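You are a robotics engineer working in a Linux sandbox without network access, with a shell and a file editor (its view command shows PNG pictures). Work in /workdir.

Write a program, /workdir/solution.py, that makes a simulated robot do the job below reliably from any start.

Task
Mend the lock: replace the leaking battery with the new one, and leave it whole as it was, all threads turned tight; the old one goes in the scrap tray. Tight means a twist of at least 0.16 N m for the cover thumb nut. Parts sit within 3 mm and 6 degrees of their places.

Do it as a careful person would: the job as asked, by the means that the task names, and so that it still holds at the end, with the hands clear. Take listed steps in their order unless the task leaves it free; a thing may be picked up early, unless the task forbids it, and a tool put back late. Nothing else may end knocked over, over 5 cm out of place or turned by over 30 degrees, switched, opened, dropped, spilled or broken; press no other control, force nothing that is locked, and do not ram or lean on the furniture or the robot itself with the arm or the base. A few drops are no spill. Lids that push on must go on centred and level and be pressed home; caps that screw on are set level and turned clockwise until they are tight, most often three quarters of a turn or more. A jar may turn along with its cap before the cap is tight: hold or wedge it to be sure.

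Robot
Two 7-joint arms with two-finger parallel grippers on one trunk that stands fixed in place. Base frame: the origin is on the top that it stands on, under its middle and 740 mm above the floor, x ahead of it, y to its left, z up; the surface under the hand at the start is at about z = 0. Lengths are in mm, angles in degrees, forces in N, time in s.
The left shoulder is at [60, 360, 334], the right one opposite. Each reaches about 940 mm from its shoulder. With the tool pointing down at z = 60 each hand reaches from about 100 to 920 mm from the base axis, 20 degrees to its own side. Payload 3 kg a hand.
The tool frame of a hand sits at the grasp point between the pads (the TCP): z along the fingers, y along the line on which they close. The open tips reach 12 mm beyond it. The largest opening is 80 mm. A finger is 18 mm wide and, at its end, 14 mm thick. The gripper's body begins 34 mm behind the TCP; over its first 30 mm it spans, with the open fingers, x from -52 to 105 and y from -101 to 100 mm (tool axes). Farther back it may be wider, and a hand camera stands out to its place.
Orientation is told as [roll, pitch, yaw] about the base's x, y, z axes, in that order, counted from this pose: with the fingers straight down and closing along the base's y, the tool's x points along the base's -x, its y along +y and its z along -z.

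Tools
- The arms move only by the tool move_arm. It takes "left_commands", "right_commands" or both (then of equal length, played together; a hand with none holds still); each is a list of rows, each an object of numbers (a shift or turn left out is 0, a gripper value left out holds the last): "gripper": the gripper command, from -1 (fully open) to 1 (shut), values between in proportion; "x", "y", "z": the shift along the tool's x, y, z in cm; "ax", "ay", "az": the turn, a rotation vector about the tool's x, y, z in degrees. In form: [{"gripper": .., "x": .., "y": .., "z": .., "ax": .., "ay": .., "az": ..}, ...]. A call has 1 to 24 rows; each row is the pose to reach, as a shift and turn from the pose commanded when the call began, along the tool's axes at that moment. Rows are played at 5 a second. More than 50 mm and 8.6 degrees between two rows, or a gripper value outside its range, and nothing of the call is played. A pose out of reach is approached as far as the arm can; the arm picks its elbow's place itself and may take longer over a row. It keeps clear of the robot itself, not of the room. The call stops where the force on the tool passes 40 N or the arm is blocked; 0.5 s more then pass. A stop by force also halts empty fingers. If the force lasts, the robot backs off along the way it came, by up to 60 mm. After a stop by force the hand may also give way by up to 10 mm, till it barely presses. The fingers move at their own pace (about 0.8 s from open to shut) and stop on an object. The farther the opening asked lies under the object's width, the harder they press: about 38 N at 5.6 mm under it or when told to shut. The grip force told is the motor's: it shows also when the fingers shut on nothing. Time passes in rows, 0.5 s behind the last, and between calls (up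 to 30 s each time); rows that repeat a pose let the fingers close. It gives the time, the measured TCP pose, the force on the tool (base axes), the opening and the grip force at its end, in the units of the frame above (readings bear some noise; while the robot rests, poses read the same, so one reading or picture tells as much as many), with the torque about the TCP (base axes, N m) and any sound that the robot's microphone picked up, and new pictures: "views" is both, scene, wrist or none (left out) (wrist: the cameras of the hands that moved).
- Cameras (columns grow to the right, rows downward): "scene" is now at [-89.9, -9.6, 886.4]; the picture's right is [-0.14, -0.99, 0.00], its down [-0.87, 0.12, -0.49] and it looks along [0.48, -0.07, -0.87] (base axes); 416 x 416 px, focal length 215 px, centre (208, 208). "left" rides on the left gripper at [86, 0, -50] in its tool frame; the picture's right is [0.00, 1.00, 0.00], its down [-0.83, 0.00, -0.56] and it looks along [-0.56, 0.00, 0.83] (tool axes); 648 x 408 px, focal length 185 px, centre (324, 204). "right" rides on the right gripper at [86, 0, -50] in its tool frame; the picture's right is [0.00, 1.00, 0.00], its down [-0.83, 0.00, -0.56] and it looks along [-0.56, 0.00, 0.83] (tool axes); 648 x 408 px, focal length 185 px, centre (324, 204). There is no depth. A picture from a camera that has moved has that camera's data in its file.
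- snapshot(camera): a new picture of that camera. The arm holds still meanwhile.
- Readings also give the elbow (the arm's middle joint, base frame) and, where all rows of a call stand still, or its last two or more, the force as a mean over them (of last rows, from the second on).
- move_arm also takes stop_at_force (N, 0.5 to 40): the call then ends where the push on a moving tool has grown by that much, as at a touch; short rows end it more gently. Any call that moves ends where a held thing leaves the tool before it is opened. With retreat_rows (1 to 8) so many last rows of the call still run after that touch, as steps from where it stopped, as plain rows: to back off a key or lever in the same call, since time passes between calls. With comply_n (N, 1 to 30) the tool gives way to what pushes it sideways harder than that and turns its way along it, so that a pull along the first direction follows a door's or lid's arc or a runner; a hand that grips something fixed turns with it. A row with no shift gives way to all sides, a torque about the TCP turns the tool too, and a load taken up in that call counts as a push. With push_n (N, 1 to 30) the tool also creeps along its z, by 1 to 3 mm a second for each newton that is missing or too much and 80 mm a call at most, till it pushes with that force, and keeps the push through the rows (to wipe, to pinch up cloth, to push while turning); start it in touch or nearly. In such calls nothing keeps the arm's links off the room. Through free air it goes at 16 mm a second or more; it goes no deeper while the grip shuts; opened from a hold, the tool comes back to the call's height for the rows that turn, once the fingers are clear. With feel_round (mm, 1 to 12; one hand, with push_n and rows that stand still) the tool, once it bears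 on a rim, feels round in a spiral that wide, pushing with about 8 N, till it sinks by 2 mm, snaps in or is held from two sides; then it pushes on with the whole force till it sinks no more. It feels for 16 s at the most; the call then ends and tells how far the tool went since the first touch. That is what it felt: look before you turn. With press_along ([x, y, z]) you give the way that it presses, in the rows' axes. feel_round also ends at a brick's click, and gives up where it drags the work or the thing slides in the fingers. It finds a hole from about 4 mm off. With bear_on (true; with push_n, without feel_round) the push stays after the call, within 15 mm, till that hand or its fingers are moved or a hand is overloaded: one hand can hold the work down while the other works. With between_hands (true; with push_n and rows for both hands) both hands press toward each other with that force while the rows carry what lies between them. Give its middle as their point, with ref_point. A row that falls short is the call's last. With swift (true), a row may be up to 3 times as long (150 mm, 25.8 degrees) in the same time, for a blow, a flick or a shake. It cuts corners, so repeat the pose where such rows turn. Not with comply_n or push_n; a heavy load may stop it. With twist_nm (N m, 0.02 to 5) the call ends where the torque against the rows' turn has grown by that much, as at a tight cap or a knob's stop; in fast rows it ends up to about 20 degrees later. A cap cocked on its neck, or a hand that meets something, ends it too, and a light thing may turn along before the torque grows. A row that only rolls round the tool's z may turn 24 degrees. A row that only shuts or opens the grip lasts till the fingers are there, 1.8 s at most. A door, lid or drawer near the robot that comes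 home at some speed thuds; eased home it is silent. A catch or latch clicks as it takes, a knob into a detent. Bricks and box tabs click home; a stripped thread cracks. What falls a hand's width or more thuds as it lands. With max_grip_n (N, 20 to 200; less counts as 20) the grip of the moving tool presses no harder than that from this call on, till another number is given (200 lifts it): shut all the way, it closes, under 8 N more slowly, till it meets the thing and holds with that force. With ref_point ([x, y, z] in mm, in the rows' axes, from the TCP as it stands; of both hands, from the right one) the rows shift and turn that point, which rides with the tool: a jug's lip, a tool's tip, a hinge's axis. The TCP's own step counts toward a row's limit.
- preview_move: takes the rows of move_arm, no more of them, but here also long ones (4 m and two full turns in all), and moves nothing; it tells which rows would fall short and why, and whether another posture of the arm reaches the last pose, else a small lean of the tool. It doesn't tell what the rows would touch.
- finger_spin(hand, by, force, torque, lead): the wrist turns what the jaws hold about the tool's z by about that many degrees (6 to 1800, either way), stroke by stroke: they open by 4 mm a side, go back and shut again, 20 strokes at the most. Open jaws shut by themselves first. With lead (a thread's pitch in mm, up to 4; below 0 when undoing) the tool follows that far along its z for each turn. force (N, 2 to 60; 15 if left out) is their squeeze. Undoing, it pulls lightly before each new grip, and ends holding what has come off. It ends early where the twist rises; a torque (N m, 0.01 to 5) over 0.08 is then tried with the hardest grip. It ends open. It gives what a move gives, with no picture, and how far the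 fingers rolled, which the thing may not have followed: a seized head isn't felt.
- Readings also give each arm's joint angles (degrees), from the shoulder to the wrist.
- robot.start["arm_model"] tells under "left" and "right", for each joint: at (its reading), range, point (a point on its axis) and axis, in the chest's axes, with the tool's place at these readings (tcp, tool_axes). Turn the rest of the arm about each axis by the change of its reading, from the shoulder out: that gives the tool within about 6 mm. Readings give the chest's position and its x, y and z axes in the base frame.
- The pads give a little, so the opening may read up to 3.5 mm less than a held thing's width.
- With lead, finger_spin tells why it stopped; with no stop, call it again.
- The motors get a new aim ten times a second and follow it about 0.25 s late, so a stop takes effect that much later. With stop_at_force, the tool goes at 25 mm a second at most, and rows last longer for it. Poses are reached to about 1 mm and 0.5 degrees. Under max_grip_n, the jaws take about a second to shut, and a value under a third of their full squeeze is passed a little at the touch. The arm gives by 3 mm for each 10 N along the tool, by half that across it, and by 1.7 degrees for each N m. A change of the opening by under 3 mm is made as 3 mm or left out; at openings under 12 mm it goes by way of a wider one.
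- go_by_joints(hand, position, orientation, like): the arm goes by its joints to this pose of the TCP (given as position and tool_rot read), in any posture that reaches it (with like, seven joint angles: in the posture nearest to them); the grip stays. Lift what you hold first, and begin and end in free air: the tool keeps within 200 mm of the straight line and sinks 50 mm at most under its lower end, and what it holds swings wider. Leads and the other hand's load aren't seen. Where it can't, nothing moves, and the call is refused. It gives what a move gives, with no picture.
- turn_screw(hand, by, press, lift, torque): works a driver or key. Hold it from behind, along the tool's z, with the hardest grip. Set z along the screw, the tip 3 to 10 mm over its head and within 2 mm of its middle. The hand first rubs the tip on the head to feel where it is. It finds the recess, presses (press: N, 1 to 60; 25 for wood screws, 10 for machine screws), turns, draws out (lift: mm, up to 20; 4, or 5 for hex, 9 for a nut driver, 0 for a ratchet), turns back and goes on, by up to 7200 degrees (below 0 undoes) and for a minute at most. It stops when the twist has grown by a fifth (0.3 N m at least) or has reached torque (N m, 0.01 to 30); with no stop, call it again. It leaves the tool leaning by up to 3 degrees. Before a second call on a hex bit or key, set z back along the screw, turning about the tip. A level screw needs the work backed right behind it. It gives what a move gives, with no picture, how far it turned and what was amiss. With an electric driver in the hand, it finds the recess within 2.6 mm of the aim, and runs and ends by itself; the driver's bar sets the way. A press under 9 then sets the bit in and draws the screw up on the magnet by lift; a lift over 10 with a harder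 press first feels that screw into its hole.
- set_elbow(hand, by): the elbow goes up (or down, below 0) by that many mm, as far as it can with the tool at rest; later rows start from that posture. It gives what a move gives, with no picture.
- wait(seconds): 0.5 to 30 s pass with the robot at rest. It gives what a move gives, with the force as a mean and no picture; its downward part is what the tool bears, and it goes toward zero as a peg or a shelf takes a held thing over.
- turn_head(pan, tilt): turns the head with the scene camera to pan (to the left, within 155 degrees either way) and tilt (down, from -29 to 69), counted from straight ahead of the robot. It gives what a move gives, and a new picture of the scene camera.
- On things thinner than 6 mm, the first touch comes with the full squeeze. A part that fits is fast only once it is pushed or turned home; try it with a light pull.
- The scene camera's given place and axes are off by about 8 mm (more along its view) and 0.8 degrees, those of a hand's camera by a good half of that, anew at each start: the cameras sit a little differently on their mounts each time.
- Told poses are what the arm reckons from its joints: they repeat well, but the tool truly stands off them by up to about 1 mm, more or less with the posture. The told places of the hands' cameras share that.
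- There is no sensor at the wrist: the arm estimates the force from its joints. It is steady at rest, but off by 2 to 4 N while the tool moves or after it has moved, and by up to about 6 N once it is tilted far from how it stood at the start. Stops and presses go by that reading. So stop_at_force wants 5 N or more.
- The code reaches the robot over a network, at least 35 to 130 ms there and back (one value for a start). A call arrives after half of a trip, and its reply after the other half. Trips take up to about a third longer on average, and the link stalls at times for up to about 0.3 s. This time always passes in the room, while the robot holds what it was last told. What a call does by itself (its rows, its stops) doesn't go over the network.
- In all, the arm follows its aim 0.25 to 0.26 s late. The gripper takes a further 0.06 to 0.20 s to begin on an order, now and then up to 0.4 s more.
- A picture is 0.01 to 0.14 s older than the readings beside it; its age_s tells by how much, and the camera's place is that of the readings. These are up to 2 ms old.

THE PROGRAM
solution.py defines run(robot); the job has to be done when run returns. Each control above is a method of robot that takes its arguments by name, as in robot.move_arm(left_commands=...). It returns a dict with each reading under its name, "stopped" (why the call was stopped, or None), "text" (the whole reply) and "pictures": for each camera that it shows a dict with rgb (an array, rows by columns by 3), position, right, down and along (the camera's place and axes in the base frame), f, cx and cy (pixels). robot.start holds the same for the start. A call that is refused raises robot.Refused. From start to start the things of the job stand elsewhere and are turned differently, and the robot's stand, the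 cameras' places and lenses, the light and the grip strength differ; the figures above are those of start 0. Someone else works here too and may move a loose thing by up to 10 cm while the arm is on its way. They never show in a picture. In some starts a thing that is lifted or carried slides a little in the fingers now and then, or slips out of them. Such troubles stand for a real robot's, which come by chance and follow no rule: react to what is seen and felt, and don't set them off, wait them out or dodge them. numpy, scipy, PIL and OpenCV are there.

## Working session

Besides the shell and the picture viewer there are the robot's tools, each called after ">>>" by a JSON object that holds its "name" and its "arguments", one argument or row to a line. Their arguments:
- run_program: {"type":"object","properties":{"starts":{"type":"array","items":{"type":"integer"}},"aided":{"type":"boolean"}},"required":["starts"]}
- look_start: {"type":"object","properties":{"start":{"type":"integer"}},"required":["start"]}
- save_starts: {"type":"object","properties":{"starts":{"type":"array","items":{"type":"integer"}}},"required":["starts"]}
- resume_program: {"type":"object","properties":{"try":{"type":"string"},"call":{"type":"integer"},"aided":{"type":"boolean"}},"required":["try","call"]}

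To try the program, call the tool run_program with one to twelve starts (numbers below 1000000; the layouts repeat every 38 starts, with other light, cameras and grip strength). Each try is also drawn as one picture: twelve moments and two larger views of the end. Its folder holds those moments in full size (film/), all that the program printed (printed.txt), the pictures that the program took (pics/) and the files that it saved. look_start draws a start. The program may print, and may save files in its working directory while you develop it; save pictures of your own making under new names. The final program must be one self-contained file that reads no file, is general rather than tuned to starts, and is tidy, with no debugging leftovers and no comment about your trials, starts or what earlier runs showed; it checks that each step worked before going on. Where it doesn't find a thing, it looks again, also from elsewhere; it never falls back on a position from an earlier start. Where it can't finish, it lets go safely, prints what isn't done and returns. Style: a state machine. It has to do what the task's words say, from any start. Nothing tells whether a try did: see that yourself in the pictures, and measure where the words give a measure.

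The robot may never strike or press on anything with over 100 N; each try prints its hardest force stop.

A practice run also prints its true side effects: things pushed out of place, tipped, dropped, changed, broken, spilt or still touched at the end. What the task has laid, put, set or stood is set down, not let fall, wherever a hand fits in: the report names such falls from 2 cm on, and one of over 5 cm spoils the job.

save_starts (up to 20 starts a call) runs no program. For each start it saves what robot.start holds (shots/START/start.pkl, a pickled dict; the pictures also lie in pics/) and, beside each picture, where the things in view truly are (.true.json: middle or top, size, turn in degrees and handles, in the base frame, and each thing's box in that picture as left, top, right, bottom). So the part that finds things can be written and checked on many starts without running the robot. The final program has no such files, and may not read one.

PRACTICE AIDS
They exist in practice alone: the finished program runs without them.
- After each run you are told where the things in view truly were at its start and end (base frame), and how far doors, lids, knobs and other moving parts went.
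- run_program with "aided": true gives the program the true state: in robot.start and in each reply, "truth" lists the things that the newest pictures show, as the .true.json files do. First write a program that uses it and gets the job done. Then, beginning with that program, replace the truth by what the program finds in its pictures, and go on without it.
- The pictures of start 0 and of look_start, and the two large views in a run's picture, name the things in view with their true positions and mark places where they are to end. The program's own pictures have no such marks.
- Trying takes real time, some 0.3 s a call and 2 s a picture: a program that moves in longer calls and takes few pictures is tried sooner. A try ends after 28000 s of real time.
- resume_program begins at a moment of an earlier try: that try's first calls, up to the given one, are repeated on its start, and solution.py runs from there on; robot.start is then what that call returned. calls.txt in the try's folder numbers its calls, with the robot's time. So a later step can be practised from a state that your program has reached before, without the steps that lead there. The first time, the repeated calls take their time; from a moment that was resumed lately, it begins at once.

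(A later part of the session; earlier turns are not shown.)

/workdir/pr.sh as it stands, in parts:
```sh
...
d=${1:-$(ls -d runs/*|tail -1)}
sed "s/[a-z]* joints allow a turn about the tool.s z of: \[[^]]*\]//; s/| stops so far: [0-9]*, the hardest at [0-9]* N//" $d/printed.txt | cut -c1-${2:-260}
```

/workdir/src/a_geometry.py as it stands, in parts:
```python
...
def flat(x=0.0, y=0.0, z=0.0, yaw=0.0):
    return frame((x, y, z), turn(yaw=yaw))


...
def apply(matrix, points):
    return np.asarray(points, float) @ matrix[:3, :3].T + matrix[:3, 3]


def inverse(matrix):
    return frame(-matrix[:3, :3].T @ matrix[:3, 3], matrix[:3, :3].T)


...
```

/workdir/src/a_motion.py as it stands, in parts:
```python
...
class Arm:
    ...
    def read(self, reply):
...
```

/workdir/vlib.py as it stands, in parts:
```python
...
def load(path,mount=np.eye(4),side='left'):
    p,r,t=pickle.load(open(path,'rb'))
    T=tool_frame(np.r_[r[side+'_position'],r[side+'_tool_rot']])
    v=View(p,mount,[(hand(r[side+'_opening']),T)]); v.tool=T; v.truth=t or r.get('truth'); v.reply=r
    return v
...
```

```bash
cd /workdir; mkdir -p v; python3 - <<'E'
import pickle,cv2,numpy as np
ims=[]
for f in ('runs/016_start0/scene0.pkl','runs/012_start7/scene0.pkl'):
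    p=pickle.load(open(f,'rb'))[0]; ims.append(cv2.resize(p['rgb'][:,:,::-1],None,fx=1.6,fy=1.6,interpolation=cv2.INTER_CUBIC))
cv2.imwrite('v/a.png',np.hstack(ims))
ims=[]
for f in ('k0','k1','k2','k3'):
    p,r,t=pickle.load(open(f'runs/012_start7/{f}.pkl','rb')); ims.append(p['rgb'][:,:,::-1]); print(r['left_position'],r['left_tool_rot'])
cv2.imwrite('v/b.png',np.vstack([np.hstack(ims[:2]),np.hstack(ims[2:])]))
print(r.keys()); print(r['text'])
E
cat src/e9.py; ls runs/012_start7 runs/013_start0 runs/014_start0
```

```text
[171.4, -107.6, 199.8] [0.0, -0.1, -71.1]
[171.9, -107.8, 200.2] [-0.1, -0.1, -131.0]
[200.6, -113.5, 180.3] [0.1, 19.9, 169.0]
[172.1, -108.1, 170.4] [0.0, 0.1, 168.8]
dict_keys(['stopped', 'text', 't', 'left_position', 'left_tool_rot', 'left_contact_force', 'left_moment', 'left_opening', 'left_grasp_force', 'left_joint angles', 'left_elbow', 'right_position', 'right_tool_rot', 'right_contact_force', 'right_moment', 'right_opening', 'right_grasp_force', 'right_joint angles', 'right_elbow', "left joints allow a turn about the tool's z of", 'chest position', 'chest axes', 'head pan, tilt', 'truth'])
t: 16.4
left_position: [172.1, -108.1, 170.4]
left_tool_rot: [0.0, 0.1, 168.8]
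left_contact_force: [0.2, -0.8, -0.6]
left_moment: [0.2, 0.07, -0.12]
left_opening: 80.0
left_grasp_force: 0.1
left_joint angles: [44.5, 4.8, 31.8, 140.7, -4.6, 35.3, -111.4]
left_elbow: [98.0, 262.2, 643.0]
right_position: [439.7, -520.3, 299.7]
right_tool_rot: [0.0, 0.0, 0.0]
right_contact_force: [2.1, -0.2, 0.1]
right_moment: [0.0, 0.32, 0.04]
right_opening: 80.0
right_grasp_force: 0.1
right_joint angles: [-16.1, -21.5, -6.6, 146.2, -3.0, 55.2, -20.5]
right_elbow: [19.2, -358.1, 658.0]
left joints allow a turn about the tool's z of: [100.0, -230.0]
chest position: [0.1, -0.2, 334.0]
chest axes: [[1.0, 0.0, 0.0], [0.0, 1.0, 0.0], [0.0, 0.0, 1.0]]
head pan, tilt: [-14.1, 68.8]
def run(robot):
    A=Arm(robot,'left',robot.start); B=Arm(robot,'right',robot.start)
    T0={t['name']:t for t in robot.start['truth']}
    def lockof(t): return flat(t['centre'][0],t['centre'][1],0,t['yaw'])
    L=lockof(T0['door lock'])
    def at(F,l,w,z,a=0,pitch=0): return A.wound(np.r_[apply(F,[l,w,z]),0,pitch,heading(F)+90+a])
    def go(a,p,tag='',**kw):
        ok=a.move(p,**kw)
        if not ok or 'heard' in a.reply['text']: show(a,'!'+tag)
        return ok
    go(B,[440,-520,300,0,0,0])
    go(A,[480,330,280,0,0,0]); snap(A,'scene0','scene')
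    k=0
    for l,w,z,a,p in ((0,0,200,-60,0),(0,0,200,-120,0),(0,30,180,-180,20),(0,0,170,-180,0)):
        go(A,at(L,l,w,z,a,p),'cal'); r=snap(A,'k%d'%k); k+=1
    L=lockof(tr(r,'door lock'))
    for l in (116,-116):
        go(A,at(L,l,0,170,-150),'hover'); 
        base=at(L,l,0,87,0); base[5]+=-45-A.wrist(base)
        for sg in (1,-1):
            print('nut',l,np.round(base[:2]),sg,A.preview([raised(base,170),base]+[base+[0,0,0,0,0,sg*15*i] for i in range(1,11)])[:150])
    def carry(name,zt,op,src,dst,zdst,tag,seat=False):
        go(A,raised(A.aim,160)); go(A,raised(src,160),'to',opening=op); r=snap(A,tag+'0'); t=tr(r,name)
        if t is None: print('not seen',name); return False
        off=-52 if 'lever' in name else 0
        F=flat(t['centre'][0],t['centre'][1],0,t['yaw']); g=np.r_[apply(F,[0,off,t['foot_top_z'][0]+zt]),src[3:]]
        d=np.linalg.norm(g[:2]-src[:2])
        if d>4 or t['tilt']>5:
            print('MOVED',name,t,src)
            if t['tilt']>5: return False
            g[5]+=wrap(t['yaw']+90-g[5],180); go(A,raised(g,160))
        else: g[:2]=src[:2]
        go(A,g,'down'); A.grip(0); r=snap(A,tag+'1')
        def rel(r):
            t=tr(r,name); p=r['pictures']['left']
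            return (np.round(apply(inverse(tool_frame(A.pose)),t['centre'])).tolist(),t['tilt']) if t else None
        r0=rel(r); o0=A.opening
        go(A,raised(g,160),'lift'); r1=rel(snap(A,tag+'2'))
        go(A,raised(dst,160),'carry'); go(A,raised(dst,zdst+zt+(30 if seat else 8)),'lower'); r2=rel(snap(A,tag+'3'))
        print(tag,name,'op',o0,A.opening,A.squeeze,r0,r1,r2, 'SLID' if r2 is None or r0 is None or np.abs(np.subtract(r0[0],r2[0])).max()>1 or r2[1]>1 else '')
        if A.opening<3:
            go(A,raised(A.aim,200),opening=80); r=snap(A,tag+'lost'); print('LOST',tr(r,name),tr(snap(A,tag+'lostscene','scene'),name)); return False
        if seat:
            A.move(raised(dst,zdst+zt-4),speed=4,stop_at_force=8); show(A,'seat1')
            A.play([A.aim]*8,push_n=15); show(A,'seat2')
            A.play([A.aim]*8,push_n=28); show(A,'seat3')
        else: A.move(raised(dst,zt-6),speed=4,stop_at_force=7)
        A.grip(op); go(A,raised(A.aim,160),'up')
        if seat: print(tr(snap(A,tag+'4'),name))
        return True
    lev=at(L,26,0,0,-180); tu=at(L,70,0,0,-180)
    P=[np.array([560,420,0,0,0,-180.]),np.array([470,340,0,0,0,-180.]),np.array([560,370,0,0,0,-180.]),np.array([430,290,0,0,0,-180.])]
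    ok1=carry('lever',26,36,lev,P[0],0,'a'); ok2=carry('turn',15,30,tu,P[1],0,'b')
    if ok2: ok2=carry('turn',15,30,P[1],P[3],0,'c')
    if ok1: ok1=carry('lever',26,36,P[0],P[2],0,'d')
    if ok2: ok2=carry('turn',15,30,P[3],tu,74,'e',True)
    if ok1: ok1=carry('lever',26,36,P[2],lev,74,'f',True)
    go(A,[480,330,280,0,0,0])
    c=T0['new battery']['centre']
    go(B,[c[0]+130,c[1],200,0,20,0],'batt'); snap(B,'bat0'); go(B,[c[0]+50,c[1],100,0,30,0],'batt'); snap(B,'bat1')
    go(B,[440,-520,300,0,0,0]); r=snap(B,'scene1','scene')
    for t in r['truth']:
        if t['name'] in T0 and 'centre' in t and 'nut' not in t['name'] and np.linalg.norm(np.subtract(t['centre'],T0[t['name']]['centre']))>3: print('CHANGED',t['name'],T0[t['name']]['centre'],t['centre'],t['yaw'])
runs/012_start7:
a0.pkl
a1.pkl
a2.pkl
a3.pkl
b0.pkl
b1.pkl
b2.pkl
b3.pkl
bat0.pkl
bat1.pkl
c0.pkl
c1.pkl
c2.pkl
c3.pkl
calls.txt
d0.pkl
d1.pkl
d2.pkl
d3.pkl
e0.pkl
e1.pkl
e2.pkl
e3.pkl
e4.pkl
f0.pkl
f1.pkl
f2.pkl
f3.pkl
f4.pkl
film
film.png
k0.pkl
k1.pkl
k2.pkl
k3.pkl
pics
printed.txt
scene0.pkl
scene1.pkl
solution.py

runs/013_start0:
calls.txt
cl0.pkl
cl1.pkl
cl2.pkl
cl3.pkl
cl4.pkl
cl5.pkl
cl6.pkl
co0.pkl
co1.pkl
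co2.pkl
co3.pkl
e0.pkl
e1.pkl
e2.pkl
e3.pkl
film
film.png
n0.pkl
ob0.pkl
ob1.pkl
ob2.pkl
ob3.pkl
ob4.pkl
ob5.pkl
pics
printed.txt
solution.py

runs/014_start0:
b0.pkl
b1.pkl
b2.pkl
b5.pkl
calls.txt
cl0.pkl
cl1.pkl
cl2.pkl
cl6.pkl
co0.pkl
co1.pkl
co2.pkl
co3.pkl
cv0.pkl
cv1.pkl
cv2.pkl
cv3.pkl
film
film.png
n00.pkl
n01.pkl
n02.pkl
n03.pkl
n04.pkl
n10.pkl
n11.pkl
n12.pkl
n13.pkl
n14.pkl
pics
printed.txt
solution.py
```

View /workdir/v/a.png

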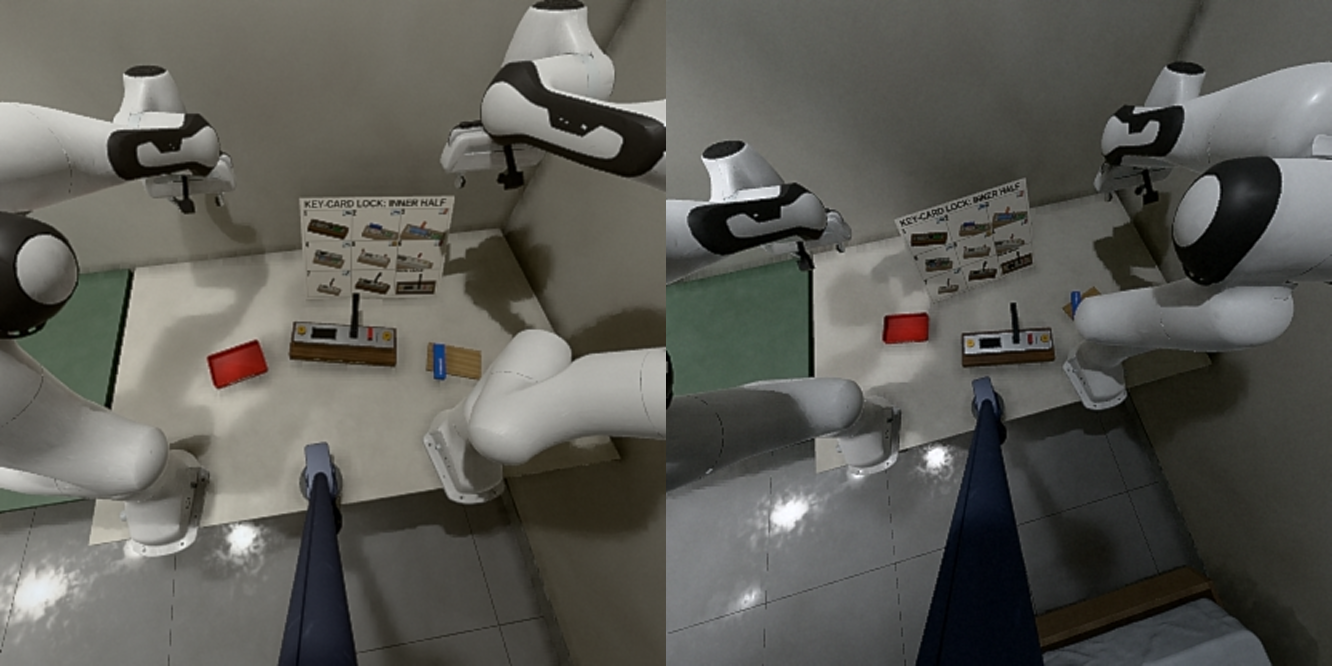

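View /workdir/v/b.png

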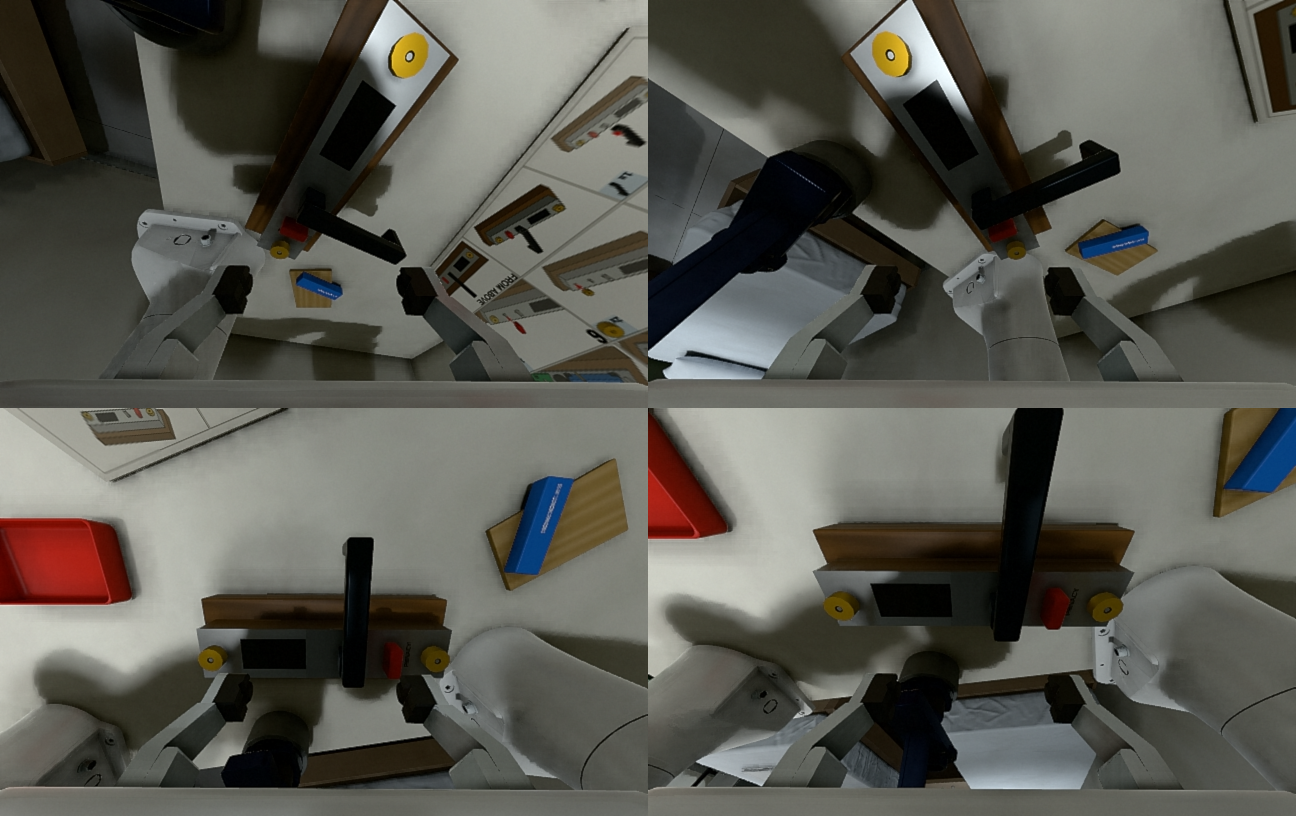

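```bash
cd /workdir; for s in 2 6 7 9 13 14 16 17 20 24 26 36; do echo "== $s"; grep -E "SLID|LOST|MOVED|left the|CHANGED" runs/012_start$s/printed.txt | cut -c1-330; done; grep -n -B3 -A3 "left the" runs/012_start*/calls.txt | cut -c1-250 | head -40
```

```text
== 2
CHANGED door lever [285.0, -124.0, 95.0] [287.0, -121.0, 64.0] -126.0
== 6
!carry l t 50.1 [470.0, 339.4, 159.7, -0.1, 0.1, -179.8] err [0.0, 0.0, 0.0] F [0.4, -2.3, -1.0] op 0.0 23.2 J [-4, -5, 7, 154, 1, 30, -178] heard: thud | stopped in row 15 (left hand): the held thing left the tool; the commanded pose is now the measured one
b turn op 12.6 0.0 23.4 ([-0.0, -0.0, 4.0], 0) ([0.0, -1.0, 4.0], 0) ([-9.0, 10.0, 23.0], 0) SLID
LOST {'name': 'thumb turn', 'centre': [461.0, 328.0, 11.0], 'size': [13.0, 32.0, 22.0], 'yaw': -105.0, 'tilt': 0, 'foot_top_z': [0.0, 22.0]} {'name': 'thumb turn', 'centre': [461.0, 328.0, 11.0], 'size': [13.0, 32.0, 22.0], 'yaw': -105.0, 'tilt': 0, 'foot_top_z': [0.0, 22.0]}
f lever op 22.8 22.8 30.5 ([51.0, -1.0, 5.0], 0) ([51.0, -0.0, 5.0], 0) ([52.0, -1.0, 8.0], 3) SLID
CHANGED door lever [341.0, -76.0, 95.0] [344.0, -73.0, 99.0] -39.0
== 7
a lever op 22.8 22.8 28.8 ([52.0, -1.0, 5.0], 0) ([52.0, -1.0, 6.0], 0) ([50.0, 0.0, 6.0], 0) SLID
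== 9
== 13
!lift l t 81.9 [560.2, 419.6, 137.4, 0.0, 0.1, -179.9] err [0.0, 0.0, 0.0] F [-0.6, 1.7, -1.2] op 0.0 27.5 J [-2, 11, -5, 137, 2, 32, -188] stopped in row 5 (left hand): the held thing left the tool; the commanded pose is now the measured one
d lever op 22.7 0.0 27.9 ([52.0, -0.0, 5.0], 0) ([53.0, -1.0, 116.0], 0) ([53.0, -51.0, 13.0], 0) SLID
LOST {'name': 'door lever', 'centre': [613.0, 421.0, 21.0], 'size': [23.0, 126.0, 42.0], 'yaw': -92.0, 'tilt': 0, 'foot_top_z': [0.0, 42.0]} {'name': 'door lever', 'centre': [613.0, 421.0, 21.0], 'size': [23.0, 126.0, 42.0], 'yaw': -92.0, 'tilt': 0, 'foot_top_z': [0.0, 42.0]}
CHANGED door lever [228.0, -154.0, 95.0] [613.0, 421.0, 21.0] -92.0
== 14
== 16
== 17
!lift l t 121.9 [558.5, 371.3, 133.1, -0.2, -0.1, -179.6] err [0.0, 0.0, 0.0] F [0.1, 1.5, -0.5] op 0.0 23.0 J [-20, 12, 18, 138, -7, 31, -176] stopped in row 5 (left hand): the held thing left the tool; the commanded pose is now the measured one
f lever op 22.7 0.0 22.9 ([54.0, 0.0, -5.0], 0) ([56.0, -6.0, 112.0], 0) ([603.0, -206.0, 109.0], 0) SLID
LOST {'name': 'door lever', 'centre': [614.0, 378.0, 21.0], 'size': [23.0, 126.0, 42.0], 'yaw': -94.0, 'tilt': 0, 'foot_top_z': [0.0, 42.0]} None
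CHANGED door lever [263.0, -96.0, 95.0] [614.0, 378.0, 21.0] -94.0
== 20
== 24
a lever op 22.6 22.6 38.4 ([50.0, 1.0, 5.0], 0) ([51.0, 0.0, 4.0], 0) ([51.0, 0.0, 9.0], 4) SLID
== 26
CHANGED door lever [226.0, -153.0, 95.0] [228.0, -153.0, 63.0] -98.0
== 36
CHANGED door lever [288.0, -181.0, 95.0] [374.0, 227.0, 11.0] 12.0
```

```bash
cd /workdir; python3 - <<'E'
import json,numpy as np
exec(open('src/a_geometry.py').read())
for s in range(38):
    T={}
    for c in ('scene','left','right'):
        for t in json.load(open(f'shots/{s}/pics/000_{c}.true.json'))['things']: T[t['name']]=t
    l=T.get('leaflet'); k=T.get('door lock'); 
    if not l or not k: print(s,'-',list(T)); continue
    F=flat(*l['centre'][:2],0,l['yaw']); K=flat(*k['centre'][:2],0,k['yaw'])
    c=apply(inverse(F)@K,[[150,55,0],[-150,55,0],[26,115,0],[0,0,0]])
    print(s,l['centre'],l['yaw'],l['size'],'gap',np.round(-96-c[:,1]).astype(int).tolist(),'x',int(c[3,0]))
E
```

```text
0 [605.0, -238.0, 133.0] -97.0 [420.0, 193.0, 265.0] gap [128, 96, 55, 167] x -96
1 [597.0, -54.0, 133.0] -90.0 [420.0, 193.0, 265.0] gap [93, 93, 33, 148] x 18
2 [535.0, -187.0, 133.0] -91.0 [420.0, 193.0, 265.0] gap [237, 32, 109, 175] x -112
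3 [580.0, -114.0, 133.0] -91.0 [420.0, 193.0, 265.0] gap [290, 64, 158, 213] x -18
4 [572.0, -121.0, 133.0] -93.0 [420.0, 193.0, 265.0] gap [122, 128, 65, 180] x 6
5 [575.0, -74.0, 133.0] -103.0 [420.0, 193.0, 265.0] gap [140, 166, 91, 208] x 137
6 [582.0, -110.0, 133.0] -87.0 [420.0, 193.0, 265.0] gap [48, 271, 100, 196] x -25
7 [531.0, -82.0, 133.0] -82.0 [420.0, 193.0, 265.0] gap [260, 162, 163, 263] x -24
8 [615.0, 15.0, 133.0] -91.0 [420.0, 193.0, 265.0] gap [330, 194, 220, 311] x 112
9 [617.0, -131.0, 133.0] -85.0 [420.0, 193.0, 265.0] gap [77, 169, 58, 175] x -53
10 [536.0, -6.0, 133.0] -93.0 [420.0, 193.0, 265.0] gap [213, 50, 95, 177] x 114
11 [604.0, -178.0, 133.0] -96.0 [420.0, 193.0, 265.0] gap [322, 145, 200, 278] x -86
12 [545.0, -34.0, 133.0] -101.0 [420.0, 193.0, 265.0] gap [208, 120, 114, 216] x 148
13 [609.0, -98.0, 133.0] -89.0 [420.0, 193.0, 265.0] gap [288, 273, 222, 335] x 20
14 [547.0, -7.0, 133.0] -93.0 [420.0, 193.0, 265.0] gap [149, 77, 61, 166] x -1
15 [570.0, 11.0, 133.0] -73.0 [420.0, 193.0, 265.0] gap [266, 184, 175, 278] x -4
16 [590.0, -210.0, 133.0] -97.0 [420.0, 193.0, 265.0] gap [315, 305, 251, 365] x -62
17 [566.0, -46.0, 133.0] -93.0 [420.0, 193.0, 265.0] gap [128, 304, 152, 261] x 74
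18 [627.0, -103.0, 133.0] -90.0 [420.0, 193.0, 265.0] gap [78, 119, 36, 153] x 29
19 [542.0, -231.0, 133.0] -85.0 [420.0, 193.0, 265.0] gap [216, 138, 126, 230] x -138
20 [618.0, -84.0, 133.0] -91.0 [420.0, 193.0, 265.0] gap [111, 48, 26, 133] x 44
21 [518.0, -76.0, 133.0] -92.0 [420.0, 193.0, 265.0] gap [154, 51, 55, 154] x 49
22 [543.0, 40.0, 133.0] -88.0 [420.0, 193.0, 265.0] gap [201, 79, 96, 190] x 32
23 [563.0, -46.0, 133.0] -77.0 [420.0, 193.0, 265.0] gap [223, 120, 124, 223] x 13
24 [592.0, -64.0, 133.0] -87.0 [420.0, 193.0, 265.0] gap [333, 271, 249, 356] x -30
25 [580.0, -85.0, 133.0] -83.0 [420.0, 193.0, 265.0] gap [316, 161, 200, 286] x -26
26 [557.0, -221.0, 133.0] -77.0 [420.0, 193.0, 265.0] gap [255, 142, 153, 250] x -183
27 [591.0, -150.0, 133.0] -102.0 [420.0, 193.0, 265.0] gap [83, 295, 128, 228] x 19
28 [550.0, -123.0, 133.0] -88.0 [420.0, 193.0, 265.0] gap [172, 140, 99, 211] x -39
29 [577.0, -186.0, 133.0] -91.0 [420.0, 193.0, 265.0] gap [192, 84, 91, 189] x -120
30 [529.0, -240.0, 133.0] -97.0 [420.0, 193.0, 265.0] gap [118, 144, 69, 186] x -105
31 [546.0, -171.0, 133.0] -81.0 [420.0, 193.0, 265.0] gap [85, 235, 95, 208] x -114
32 [574.0, -118.0, 133.0] -102.0 [420.0, 193.0, 265.0] gap [93, 316, 145, 241] x 57
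33 [608.0, -177.0, 133.0] -95.0 [420.0, 193.0, 265.0] gap [274, 106, 155, 235] x -47
34 [571.0, -156.0, 133.0] -90.0 [420.0, 193.0, 265.0] gap [226, 54, 106, 185] x -35
35 [555.0, -145.0, 133.0] -81.0 [420.0, 193.0, 265.0] gap [151, 94, 68, 176] x -84
36 [539.0, -272.0, 133.0] -90.0 [420.0, 193.0, 265.0] gap [116, 203, 94, 212] x -101
37 [594.0, -41.0, 133.0] -81.0 [420.0, 193.0, 265.0] gap [252, 44, 123, 187] x -20
```

```bash
cd /workdir; for s in 36 2 26; do echo "== $s"; sed "s/[a-z]* joints allow a turn about the tool.s z of: \[[^]]*\]//; s/| stops so far: [0-9]*, the hardest at [0-9]* N//" runs/012_start$s/printed.txt | grep -v "^nut" | cut -c1-230 | head -24; done
```

```text
== 36
!lift l t 27.8 [238.6, -195.9, 159.9, -0.1, -0.1, -163.0] err [-0.0, -0.0, -0.1] F [0.3, 0.6, -2.0] op 22.8 33.7 J [33, 25, 40, 119, -24, 44, -75] heard: pop
a lever op 22.8 22.8 33.7 ([52.0, 0.0, 5.0], 0) ([52.0, 0.0, 5.0], 0) ([52.0, -0.0, 5.0], 0) 
!lift l t 48.5 [251.4, -238.1, 160.0, 0.0, 0.0, -163.2] err [-0.1, -0.2, 0.0] F [-0.5, 0.5, 0.2] op 12.6 34.7 J [38, 32, 37, 109, -25, 48, -75] heard: pop
b turn op 12.6 12.6 34.1 ([-1.0, 0.0, 4.0], 0) ([-0.0, -0.0, 4.0], 0) ([-1.0, -0.0, 4.0], 0) 
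c turn op 12.6 12.6 33.9 ([-1.0, 0.0, 4.0], 0) ([-1.0, -0.0, 4.0], 0) ([-1.0, 0.0, 3.0], 0) 
d lever op 22.8 22.8 34.0 ([52.0, 1.0, 5.0], 0) ([52.0, 0.0, 5.0], 0) ([52.0, -0.0, 5.0], 0) 
e turn op 12.6 12.6 33.8 ([-1.0, -0.0, 4.0], 0) ([-1.0, 0.0, 4.0], 0) ([-1.0, -0.0, 4.0], 0) 
seat1 l t 105.2 [251.9, -237.8, 90.0, 0.2, 0.0, -163.3] err [0.4, 0.1, 0.0] F [-0.1, 2.5, 3.4] op 12.6 33.8 J [35, 42, 40, 108, -38, 44, -67] stopped in row 9 (left hand): the force on the tool changed by as much as was asked; the
seat2 l t 107.4 [251.9, -238.0, 89.8, 0.3, 0.1, -163.3] err [0.0, 0.0, 0.0] F [-1.5, 7.0, 14.1] op 12.6 34.1 J [35, 42, 40, 108, -38, 44, -67] 
seat3 l t 109.5 [252.2, -237.6, 89.1, 0.3, 0.1, -163.3] err [0.0, 0.0, 0.0] F [-2.8, 13.7, 26.6] op 12.6 33.9 J [35, 42, 40, 108, -38, 44, -67] heard: snap
{'name': 'thumb turn', 'centre': [251.0, -238.0, 85.0], 'size': [13.0, 32.0, 22.0], 'yaw': -73.0, 'tilt': 0, 'foot_top_z': [74.0, 96.0]}
f lever op 22.8 22.8 33.9 ([57.0, 1.0, -5.0], 0) ([57.0, 0.0, -5.0], 1) ([57.0, 0.0, -4.0], 0) 
seat1 l t 129.8 [237.8, -196.5, 112.5, -0.5, -0.2, -162.8] err [-0.8, -0.6, 0.0] F [0.0, 2.1, 3.3] op 22.8 33.9 J [29, 35, 44, 118, -36, 43, -67] stopped in row 4 (left hand): the force on the tool changed by as much as was asked;
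seat2 l t 131.9 [237.8, -196.6, 112.4, -0.5, -0.1, -162.9] err [0.0, 0.0, 0.0] F [-1.0, 6.0, 13.0] op 22.8 33.9 J [29, 35, 44, 118, -36, 43, -67] 
seat3 l t 134.1 [237.8, -196.8, 112.4, -0.5, -0.1, -162.9] err [0.0, 0.0, 0.0] F [-2.2, 11.6, 26.3] op 22.8 34.2 J [29, 35, 44, 118, -36, 43, -67] 
{'name': 'door lever', 'centre': [290.0, -174.0, 153.0], 'size': [23.0, 126.0, 42.0], 'yaw': -73.0, 'tilt': 1, 'foot_top_z': [132.0, 175.0]}
! l t 144.1 [478.2, 331.9, 268.1, -0.3, 0.1, 0.5] err [-1.8, 1.9, -11.9] F [-2.2, -1.2, 1.2] op 35.8 0.1 J [-27, -20, 31, 147, 13, 51, -6] heard: thud
CHANGED door lever [288.0, -181.0, 95.0] [374.0, 227.0, 11.0] 12.0
== 2
!lift l t 29.5 [247.8, -88.6, 160.0, -0.2, -0.1, -223.9] err [-0.1, 0.1, 0.0] F [-0.4, 0.4, -1.7] op 22.7 34.5 J [68, 6, -1, 140, 0, 34, -156] heard: pop
a lever op 22.7 22.7 33.8 ([51.0, -0.0, 5.0], 0) ([52.0, 0.0, 5.0], 0) ([52.0, -0.0, 5.0], 0) 
!lift l t 50.3 [217.4, -120.8, 159.8, 0.1, -0.1, -224.0] err [0.0, -0.4, -0.2] F [-0.6, -0.1, 0.6] op 12.6 33.5 J [50, 10, 22, 136, -6, 35, -148] heard: pop
b turn op 12.6 12.6 34.4 ([-0.0, 0.0, 4.0], 0) ([-0.0, -1.0, 4.0], 0) ([0.0, -0.0, 4.0], 0) 
c turn op 12.6 12.6 34.3 ([-1.0, -0.0, 4.0], 0) ([-0.0, -0.0, 4.0], 0) ([-0.0, 0.0, 4.0], 0) 
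d lever op 22.7 22.7 33.7 ([51.0, -0.0, 5.0], 0) ([52.0, -0.0, 4.0], 0) ([52.0, -0.0, 4.0], 0) 
e turn op 12.6 12.6 33.6 ([-0.0, -1.0, 4.0], 0) ([-0.0, 0.0, 4.0], 0) ([0.0, 0.0, 3.0], 0) 
seat1 l t 109.1 [217.4, -121.0, 99.3, -0.1, 0.0, -224.2] err [0.0, -0.6, 0.0] F [0.6, 1.3, 2.1] op 12.6 33.9 J [47, 19, 24, 136, -16, 28, -141] stopped in row 7 (left hand): the force on the tool changed by as much as was asked; t
seat2 l t 111.3 [217.4, -120.9, 99.2, -0.2, -0.1, -224.2] err [0.0, 0.0, 0.0] F [-1.2, 6.3, 14.1] op 12.6 34.5 J [46, 19, 24, 136, -16, 28, -141] 
seat3 l t 113.6 [217.6, -120.2, 88.6, -0.1, -0.1, -224.2] err [0.0, 0.0, 0.0] F [-1.3, 10.7, 22.3] op 12.6 33.7 J [47, 20, 23, 136, -18, 27, -140] heard: snap
{'name': 'thumb turn', 'centre': [217.0, -120.0, 85.0], 'size': [13.0, 32.0, 22.0], 'yaw': -134.0, 'tilt': 0, 'foot_top_z': [74.0, 96.0]}
f lever op 22.7 22.7 33.8 ([54.0, -0.0, -5.0], 0) ([54.0, -0.0, -5.0], 0) ([54.0, 0.0, -5.0], 0) 
seat1 l t 134.2 [247.0, -88.7, 111.7, 0.0, 0.0, -223.8] err [-0.9, 0.0, 0.0] F [-0.6, 2.7, 0.8] op 22.7 34.2 J [42, 14, 24, 140, -13, 28, -147] stopped in row 5 (left hand): the force on the tool changed by as much as was asked; t
seat2 l t 136.4 [247.2, -89.1, 111.7, 0.0, 0.1, -223.8] err [0.0, 0.0, 0.0] F [-2.4, 7.0, 12.9] op 22.7 33.9 J [41, 14, 24, 140, -13, 28, -147] 
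seat3 l t 138.7 [248.3, -90.4, 110.6, 0.0, 0.2, -223.7] err [0.0, 0.0, 0.0] F [-2.4, 9.1, 25.2] op 22.7 34.6 J [42, 15, 24, 140, -13, 27, -147] 
{'name': 'door lever', 'centre': [287.0, -121.0, 64.0], 'size': [23.0, 126.0, 42.0], 'yaw': -126.0, 'tilt': 54, 'foot_top_z': [0.0, 128.0]}
CHANGED door lever [285.0, -124.0, 95.0] [287.0, -121.0, 64.0] -126.0
== 26
!hover l t 17.4 [164.3, -212.3, 170.4, -0.1, 0.1, -164.9] err [0.0, 0.0, 0.0] F [-1.3, 1.3, 0.4] op 79.9 0.0 J [53, 20, 28, 120, -14, 43, -76] left hand out of reach, approached as far as the arm can: row 5 (row 5: the arm would m
!lift l t 26.8 [174.8, -144.9, 158.9, 0.2, -0.1, -189.1] err [-0.1, 0.8, -1.1] F [0.3, 1.7, -0.1] op 22.7 35.5 J [47, 12, 29, 134, -10, 36, -105] heard: pop
a lever op 22.7 22.7 35.5 ([52.0, -0.0, 4.0], 0) ([52.0, -0.0, 4.0], 0) ([53.0, 0.0, 5.0], 0) 
!lift l t 47.3 [168.4, -188.6, 162.0, 0.0, -0.3, -189.0] err [0.4, 0.5, 2.0] F [-0.5, 0.7, 0.3] op 12.4 35.5 J [48, 18, 31, 125, -14, 40, -100] heard: pop
b turn op 12.4 12.4 36.0 ([0.0, 0.0, 6.0], 0) ([-0.0, 0.0, 6.0], 0) ([1.0, 1.0, 7.0], 0) 
c turn op 12.7 12.7 36.2 ([1.0, 0.0, 4.0], 0) ([1.0, 1.0, 4.0], 0) ([1.0, -0.0, 4.0], 0) 
d lever op 22.7 22.7 35.8 ([52.0, -0.0, 4.0], 0) ([51.0, -0.0, 5.0], 0) ([52.0, 1.0, 4.0], 0) 
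e turn op 12.7 12.7 35.9 ([-0.0, 1.0, 4.0], 0) ([-0.0, -0.0, 4.0], 0) ([-1.0, 0.0, 4.0], 0) 
seat1 l t 103.6 [167.9, -189.2, 90.1, 0.3, -0.1, -189.1] err [-0.1, -0.1, 0.0] F [-0.4, -0.7, 0.6] op 12.7 36.2 J [49, 28, 29, 124, -24, 33, -94] stopped in row 9 (left hand): the force on the tool changed by as much as was asked;
seat2 l t 105.7 [168.0, -189.3, 89.8, 0.3, 0.0, -189.1] err [0.0, 0.0, 0.0] F [-1.5, 5.1, 13.9] op 12.7 36.1 J [49, 28, 29, 124, -25, 33, -93] 
seat3 l t 107.9 [168.3, -188.9, 88.7, 0.3, 0.0, -189.2] err [0.0, 0.0, 0.0] F [-2.6, 10.8, 26.7] op 12.7 36.1 J [49, 28, 28, 124, -25, 32, -93] heard: snap
{'name': 'thumb turn', 'centre': [168.0, -189.0, 85.0], 'size': [13.0, 32.0, 22.0], 'yaw': -99.0, 'tilt': 0, 'foot_top_z': [74.0, 96.0]}
f lever op 22.7 22.7 36.3 ([54.0, 1.0, -4.0], 0) ([54.0, 1.0, -4.0], 0) ([54.0, -0.0, -4.0], 0) 
seat1 l t 128.5 [174.3, -145.6, 112.9, 0.0, 0.0, -188.9] err [-0.6, 0.1, 0.0] F [-0.7, 2.1, 1.4] op 22.7 35.9 J [41, 20, 34, 133, -22, 32, -96] stopped in row 4 (left hand): the force on the tool changed by as much as was asked; t
seat2 l t 130.7 [174.3, -145.7, 112.9, -0.1, 0.0, -189.0] err [0.0, 0.0, 0.0] F [-1.7, 6.7, 13.3] op 22.7 35.8 J [41, 20, 34, 133, -22, 32, -96] 
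seat3 l t 132.8 [174.4, -146.0, 112.7, -0.1, 0.1, -189.0] err [0.0, 0.0, 0.0] F [-2.6, 11.8, 26.5] op 22.7 35.7 J [41, 21, 34, 133, -22, 32, -96] 
{'name': 'door lever', 'centre': [228.0, -153.0, 63.0], 'size': [23.0, 126.0, 42.0], 'yaw': -98.0, 'tilt': 53, 'foot_top_z': [0.0, 126.0]}
CHANGED door lever [226.0, -153.0, 95.0] [228.0, -153.0, 63.0] -98.0
```

```bash
cd /workdir; cut -c1-175 runs/016_start0/log.txt | sed 's/Nothing moved.//; s/left hand out of reach, approached as far as the arm can//' | grep -v "^batt right.*\[(0, " | head -90; cat kin0.py
```

```text
nut 7 [ 150. -222.   87.] J7 -42 [40, 40] turn []
nut 12 [ 156. -222.   87.] J7 -44 [40, 40] turn []
nut 13 [ 174. -242.   87.] J7 -55 [40, 40] turn []
nut 16 [ 122. -207.   87.] J7 -28 [40, 40] turn []
nut 19 [ 185. -235.   87.] J7 -57 [50, 50] turn []
nut 25 [ 151. -211.   87.] J7 -40 [50, 40] turn []
nut 26 [ 161. -235.   87.] J7 -48 [40, 40] turn []
nut 24 [ 121. -172.   87.] J7 -24 [60, 60] turn []
nut 8 [ 152. -192.   87.] J7 -38 [60, 60] turn []
nut 5 [ 232. -255.   87.] J7 -74 [70, 70] turn []
nut 10 [ 189. -200.   87.] J7 -52 [80, 70] turn []
batt left 0 (264.0, -368.0, -15.0) r 756 [(0, 180)]
batt left 1 (296.0, -363.0, -56.0) r 761 [(0, 0), (0, 180)]
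batt left 2 (263.0, -371.0, 29.0) r 759 [(0, 180)]
batt left 3 (322.0, -431.0, 97.0) r 833 [(15, 0)]
batt left 4 (267.0, -433.0, 4.0) r 820 left hand would fall short: row 1, 2, 3 (row 1: the arm would meet the other arm; short by 116.0 mm and 19.0 degrees; no clear posture r
batt left 5 (293.0, -424.0, 111.0) r 818 left hand would fall short: row 1, 2, 3 (row 1: the arm is stretched; short by 171.0 mm and 12.0 degrees; no clear posture reaches the
batt left 6 (314.0, -455.0, 155.0) r 854 left hand would fall short: row 1, 2, 3 (row 1: the arm would meet the other arm; short by 223.0 mm and 29.0 degrees; no clear posture
batt left 7 (259.0, -384.0, 164.0) r 770 [(0, 0)]
batt left 8 (316.0, -383.0, 167.0) r 786 [(0, 0), (0, 180)]
batt left 9 (258.0, -439.0, -98.0) r 823 [(30, 180)]
batt left 10 (234.0, -412.0, 6.0) r 791 left hand would fall short: row 1, 2, 3 (row 1: the arm would meet the other arm; short by 126.0 mm and 21.0 degrees; no clear posture 
batt left 11 (275.0, -409.0, 173.0) r 798 left hand would fall short: row 1, 2, 3 (row 1: the arm is stretched; short by 89.0 mm and 16.0 degrees; no clear posture reaches the
batt left 12 (229.0, -364.0, 67.0) r 743 left hand would fall short: row 1, 2, 3 (row 1: the arm would meet the other arm; short by 99.0 mm and 7.0 degrees; no clear posture r
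batt left 13 (303.0, -433.0, -87.0) r 829 [(15, 180)]
batt left 14 (296.0, -342.0, -134.0) r 741 [(0, 0), (0, 180)]
batt left 15 (241.0, -368.0, 86.0) r 750 left hand would fall short: row 1, 2, 3 (row 1: the arm is stretched; short by 101.0 mm and 7.0 degrees; no clear posture reaches the 
batt left 16 (242.0, -405.0, 39.0) r 786 [(30, 0)]
batt left 17 (315.0, -344.0, -67.0) r 749 [(0, 0), (0, 180)]
batt left 18 (242.0, -459.0, 151.0) r 839 left hand would fall short: row 1, 2, 3 (row 1: the arm is stretched; short by 173.0 mm and 21.0 degrees; no clear posture reaches th
batt left 19 (276.0, -413.0, 47.0) r 803 [(15, 0)]
batt left 20 (273.0, -380.0, -74.0) r 770 left hand would fall short: row 2, 3 (row 2: the arm would meet the robot's body; short by 21.0 mm and 0.0 degrees; another posture o
batt left 21 (312.0, -358.0, -180.0) r 761 [(0, 0), (0, 180)]
batt left 22 (230.0, -317.0, 71.0) r 698 [(30, 0)]
batt left 23 (325.0, -346.0, -145.0) r 754 [(0, 0), (0, 180)]
batt left 24 (251.0, -297.0, -5.0) r 684 [(0, 180)]
batt left 25 (298.0, -386.0, 90.0) r 783 [(0, 0), (0, 180)]
batt left 26 (312.0, -425.0, 160.0) r 824 left hand would fall short: row 1, 2, 3 (row 1: the arm would meet the other arm; short by 194.0 mm and 28.0 degrees; no clear postur
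batt left 27 (302.0, -347.0, 44.0) r 747 [(0, 0), (0, 180)]
batt left 28 (261.0, -431.0, 164.0) r 816 left hand would fall short: row 1, 2, 3 (row 1: the arm is stretched; short by 125.0 mm and 18.0 degrees; no clear posture reaches th
batt left 29 (287.0, -290.0, 87.0) r 688 [(0, 0), (0, 180)]
batt left 30 (249.0, -414.0, -162.0) r 797 [(30, 180)]
batt left 31 (251.0, -456.0, -31.0) r 838 left hand would fall short: row 1, 2, 3 (row 1: the arm would meet the other arm; short by 132.0 mm and 30.0 degrees; no clear postur
batt left 32 (315.0, -356.0, 171.0) r 760 [(0, 0), (0, 180)]
batt left 33 (304.0, -443.0, -174.0) r 839 left hand would fall short: row 1, 2, 3 (row 1: the arm would meet the other arm; short by 173.0 mm and 34.0 degrees; no clear postu
batt left 34 (276.0, -367.0, 1.0) r 758 [(0, 0), (0, 180)]
batt left 35 (339.0, -428.0, 79.0) r 836 [(15, 0)]
batt left 36 (246.0, -502.0, -32.0) r 882 left hand would fall short: row 1, 2, 3 (row 1: the arm would meet the other arm; short by 159.0 mm and 34.0 degrees; no clear postur
batt left 37 (298.0, -304.0, 88.0) r 705 [(0, 0), (0, 180)]
batt right 0 (264.0, -368.0, -15.0) r 204 [(15, 0)]
batt right 1 (296.0, -363.0, -56.0) r 236 [(15, 0)]
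batt right 2 (263.0, -371.0, 29.0) r 203 [(15, 0)]
batt right 4 (267.0, -433.0, 4.0) r 219 [(15, 0)]
batt right 5 (293.0, -424.0, 111.0) r 242 [(15, 180)]
batt right 7 (259.0, -384.0, 164.0) r 200 [(15, 180)]
batt right 8 (316.0, -383.0, 167.0) r 257 [(15, 180)]
batt right 9 (258.0, -439.0, -98.0) r 213 [(30, 0)]
batt right 10 (234.0, -412.0, 6.0) r 182 [(30, 0)]
batt right 11 (275.0, -409.0, 173.0) r 221 [(15, 180)]
batt right 12 (229.0, -364.0, 67.0) r 169 right hand would fall short: row 1, 2, 3 (row 1: joint 2, 4 at its end (1 is at the shoulder); short by 73.0 mm and 27.0 degrees; no 
batt right 13 (303.0, -433.0, -87.0) r 254 [(15, 0)]
batt right 14 (296.0, -342.0, -134.0) r 237 [(15, 180)]
batt right 15 (241.0, -368.0, 86.0) r 181 right hand would fall short: row 2, 3 (row 2: joint 2, 4 at its end (1 is at the shoulder); short by 92.0 mm and 0.0 degrees; no clea
batt right 16 (242.0, -405.0, 39.0) r 187 [(30, 0)]
batt right 17 (315.0, -344.0, -67.0) r 256 [(15, 0)]
batt right 18 (242.0, -459.0, 151.0) r 207 [(15, 180)]
batt right 19 (276.0, -413.0, 47.0) r 222 [(30, 0)]
batt right 20 (273.0, -380.0, -74.0) r 214 [(30, 0)]
batt right 21 (312.0, -358.0, -180.0) r 252 [(15, 180)]
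batt right 22 (230.0, -317.0, 71.0) r 175 [(30, 0)]
batt right 23 (325.0, -346.0, -145.0) r 265 [(15, 180)]
batt right 24 (251.0, -297.0, -5.0) r 201 [(15, 0)]
batt right 25 (298.0, -386.0, 90.0) r 239 [(15, 180)]
batt right 26 (312.0, -425.0, 160.0) r 260 [(15, 180)]
batt right 27 (302.0, -347.0, 44.0) r 242 [(15, 0)]
batt right 28 (261.0, -431.0, 164.0) r 213 [(15, 180)]
batt right 29 (287.0, -290.0, 87.0) r 238 [(15, 0)]
batt right 30 (249.0, -414.0, -162.0) r 197 [(30, 180)]
batt right 31 (251.0, -456.0, -31.0) r 214 [(15, 0)]
batt right 32 (315.0, -356.0, 171.0) r 255 [(15, 180)]
batt right 33 (304.0, -443.0, -174.0) r 258 [(15, 180)]
batt right 34 (276.0, -367.0, 1.0) r 216 [(15, 0)]
batt right 36 (246.0, -502.0, -32.0) r 234 [(15, 0)]
batt right 37 (298.0, -304.0, 88.0) r 244 [(15, 0)]
tray 14 (255.0, 303.0, -100.0) ["right hand would fall short: row 3 (row 3: the arm would meet the robot's body; short by 88.0 mm and 0.0 degrees; no cle", "right hand would f
tray 22 (256.0, 293.0, -68.0) ['ok', 'ok']
tray 2 (268.0, 229.0, -74.0) ['ok', 'ok']
tray 11 (260.0, 208.0, -85.0) ['ok', 'ok']
tray 12 (243.0, 160.0, -120.0) ['ok', 'ok']
tray 28 (237.0, 177.0, -109.0) ['ok', 'ok']
class Kin:
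    def __init__(s,m,chest):
        s.at=np.array(m['at']); s.lo,s.hi=np.array(m['range']).T
        s.pt=np.array(m['point'])+chest; s.ax=np.array(m['axis']); s.ax/=np.linalg.norm(s.ax,axis=1)[:,None]
        s.tcp=np.array(m['tcp'])+chest; s.R=np.array(m['tool_axes']).T
    def fk(s,q):
        R=np.eye(3); t=np.zeros(3); P=[];A=[]
        Rs=Rot.from_rotvec(s.ax*np.radians(q-s.at)[:,None]).as_matrix()
        for i in range(7):
            P.append(R@s.pt[i]+t); A.append(R@s.ax[i])
            t=t+R@(s.pt[i]-Rs[i]@s.pt[i]); R=R@Rs[i]
        return R@s.tcp+t,R@s.R,np.array(P),np.array(A)
    def ik(s,p,R,q,it=60,margin=3):
        q=np.array(q,float)
        for k in range(it):
            x,Q,P,A=s.fk(q)
            e=np.r_[(p-x)/300,Rot.from_matrix(R@Q.T).as_rotvec()]
            if np.linalg.norm(e)<1e-3: return q
            J=np.vstack([np.cross(A,x-P).T/300,A.T])
            dq=J.T@np.linalg.solve(J@J.T+1e-3*np.eye(6),e)
            dq*=min(1,0.4/np.abs(dq).max())
            q=np.clip(q+np.degrees(dq),s.lo+margin,s.hi-margin)
        return None
```

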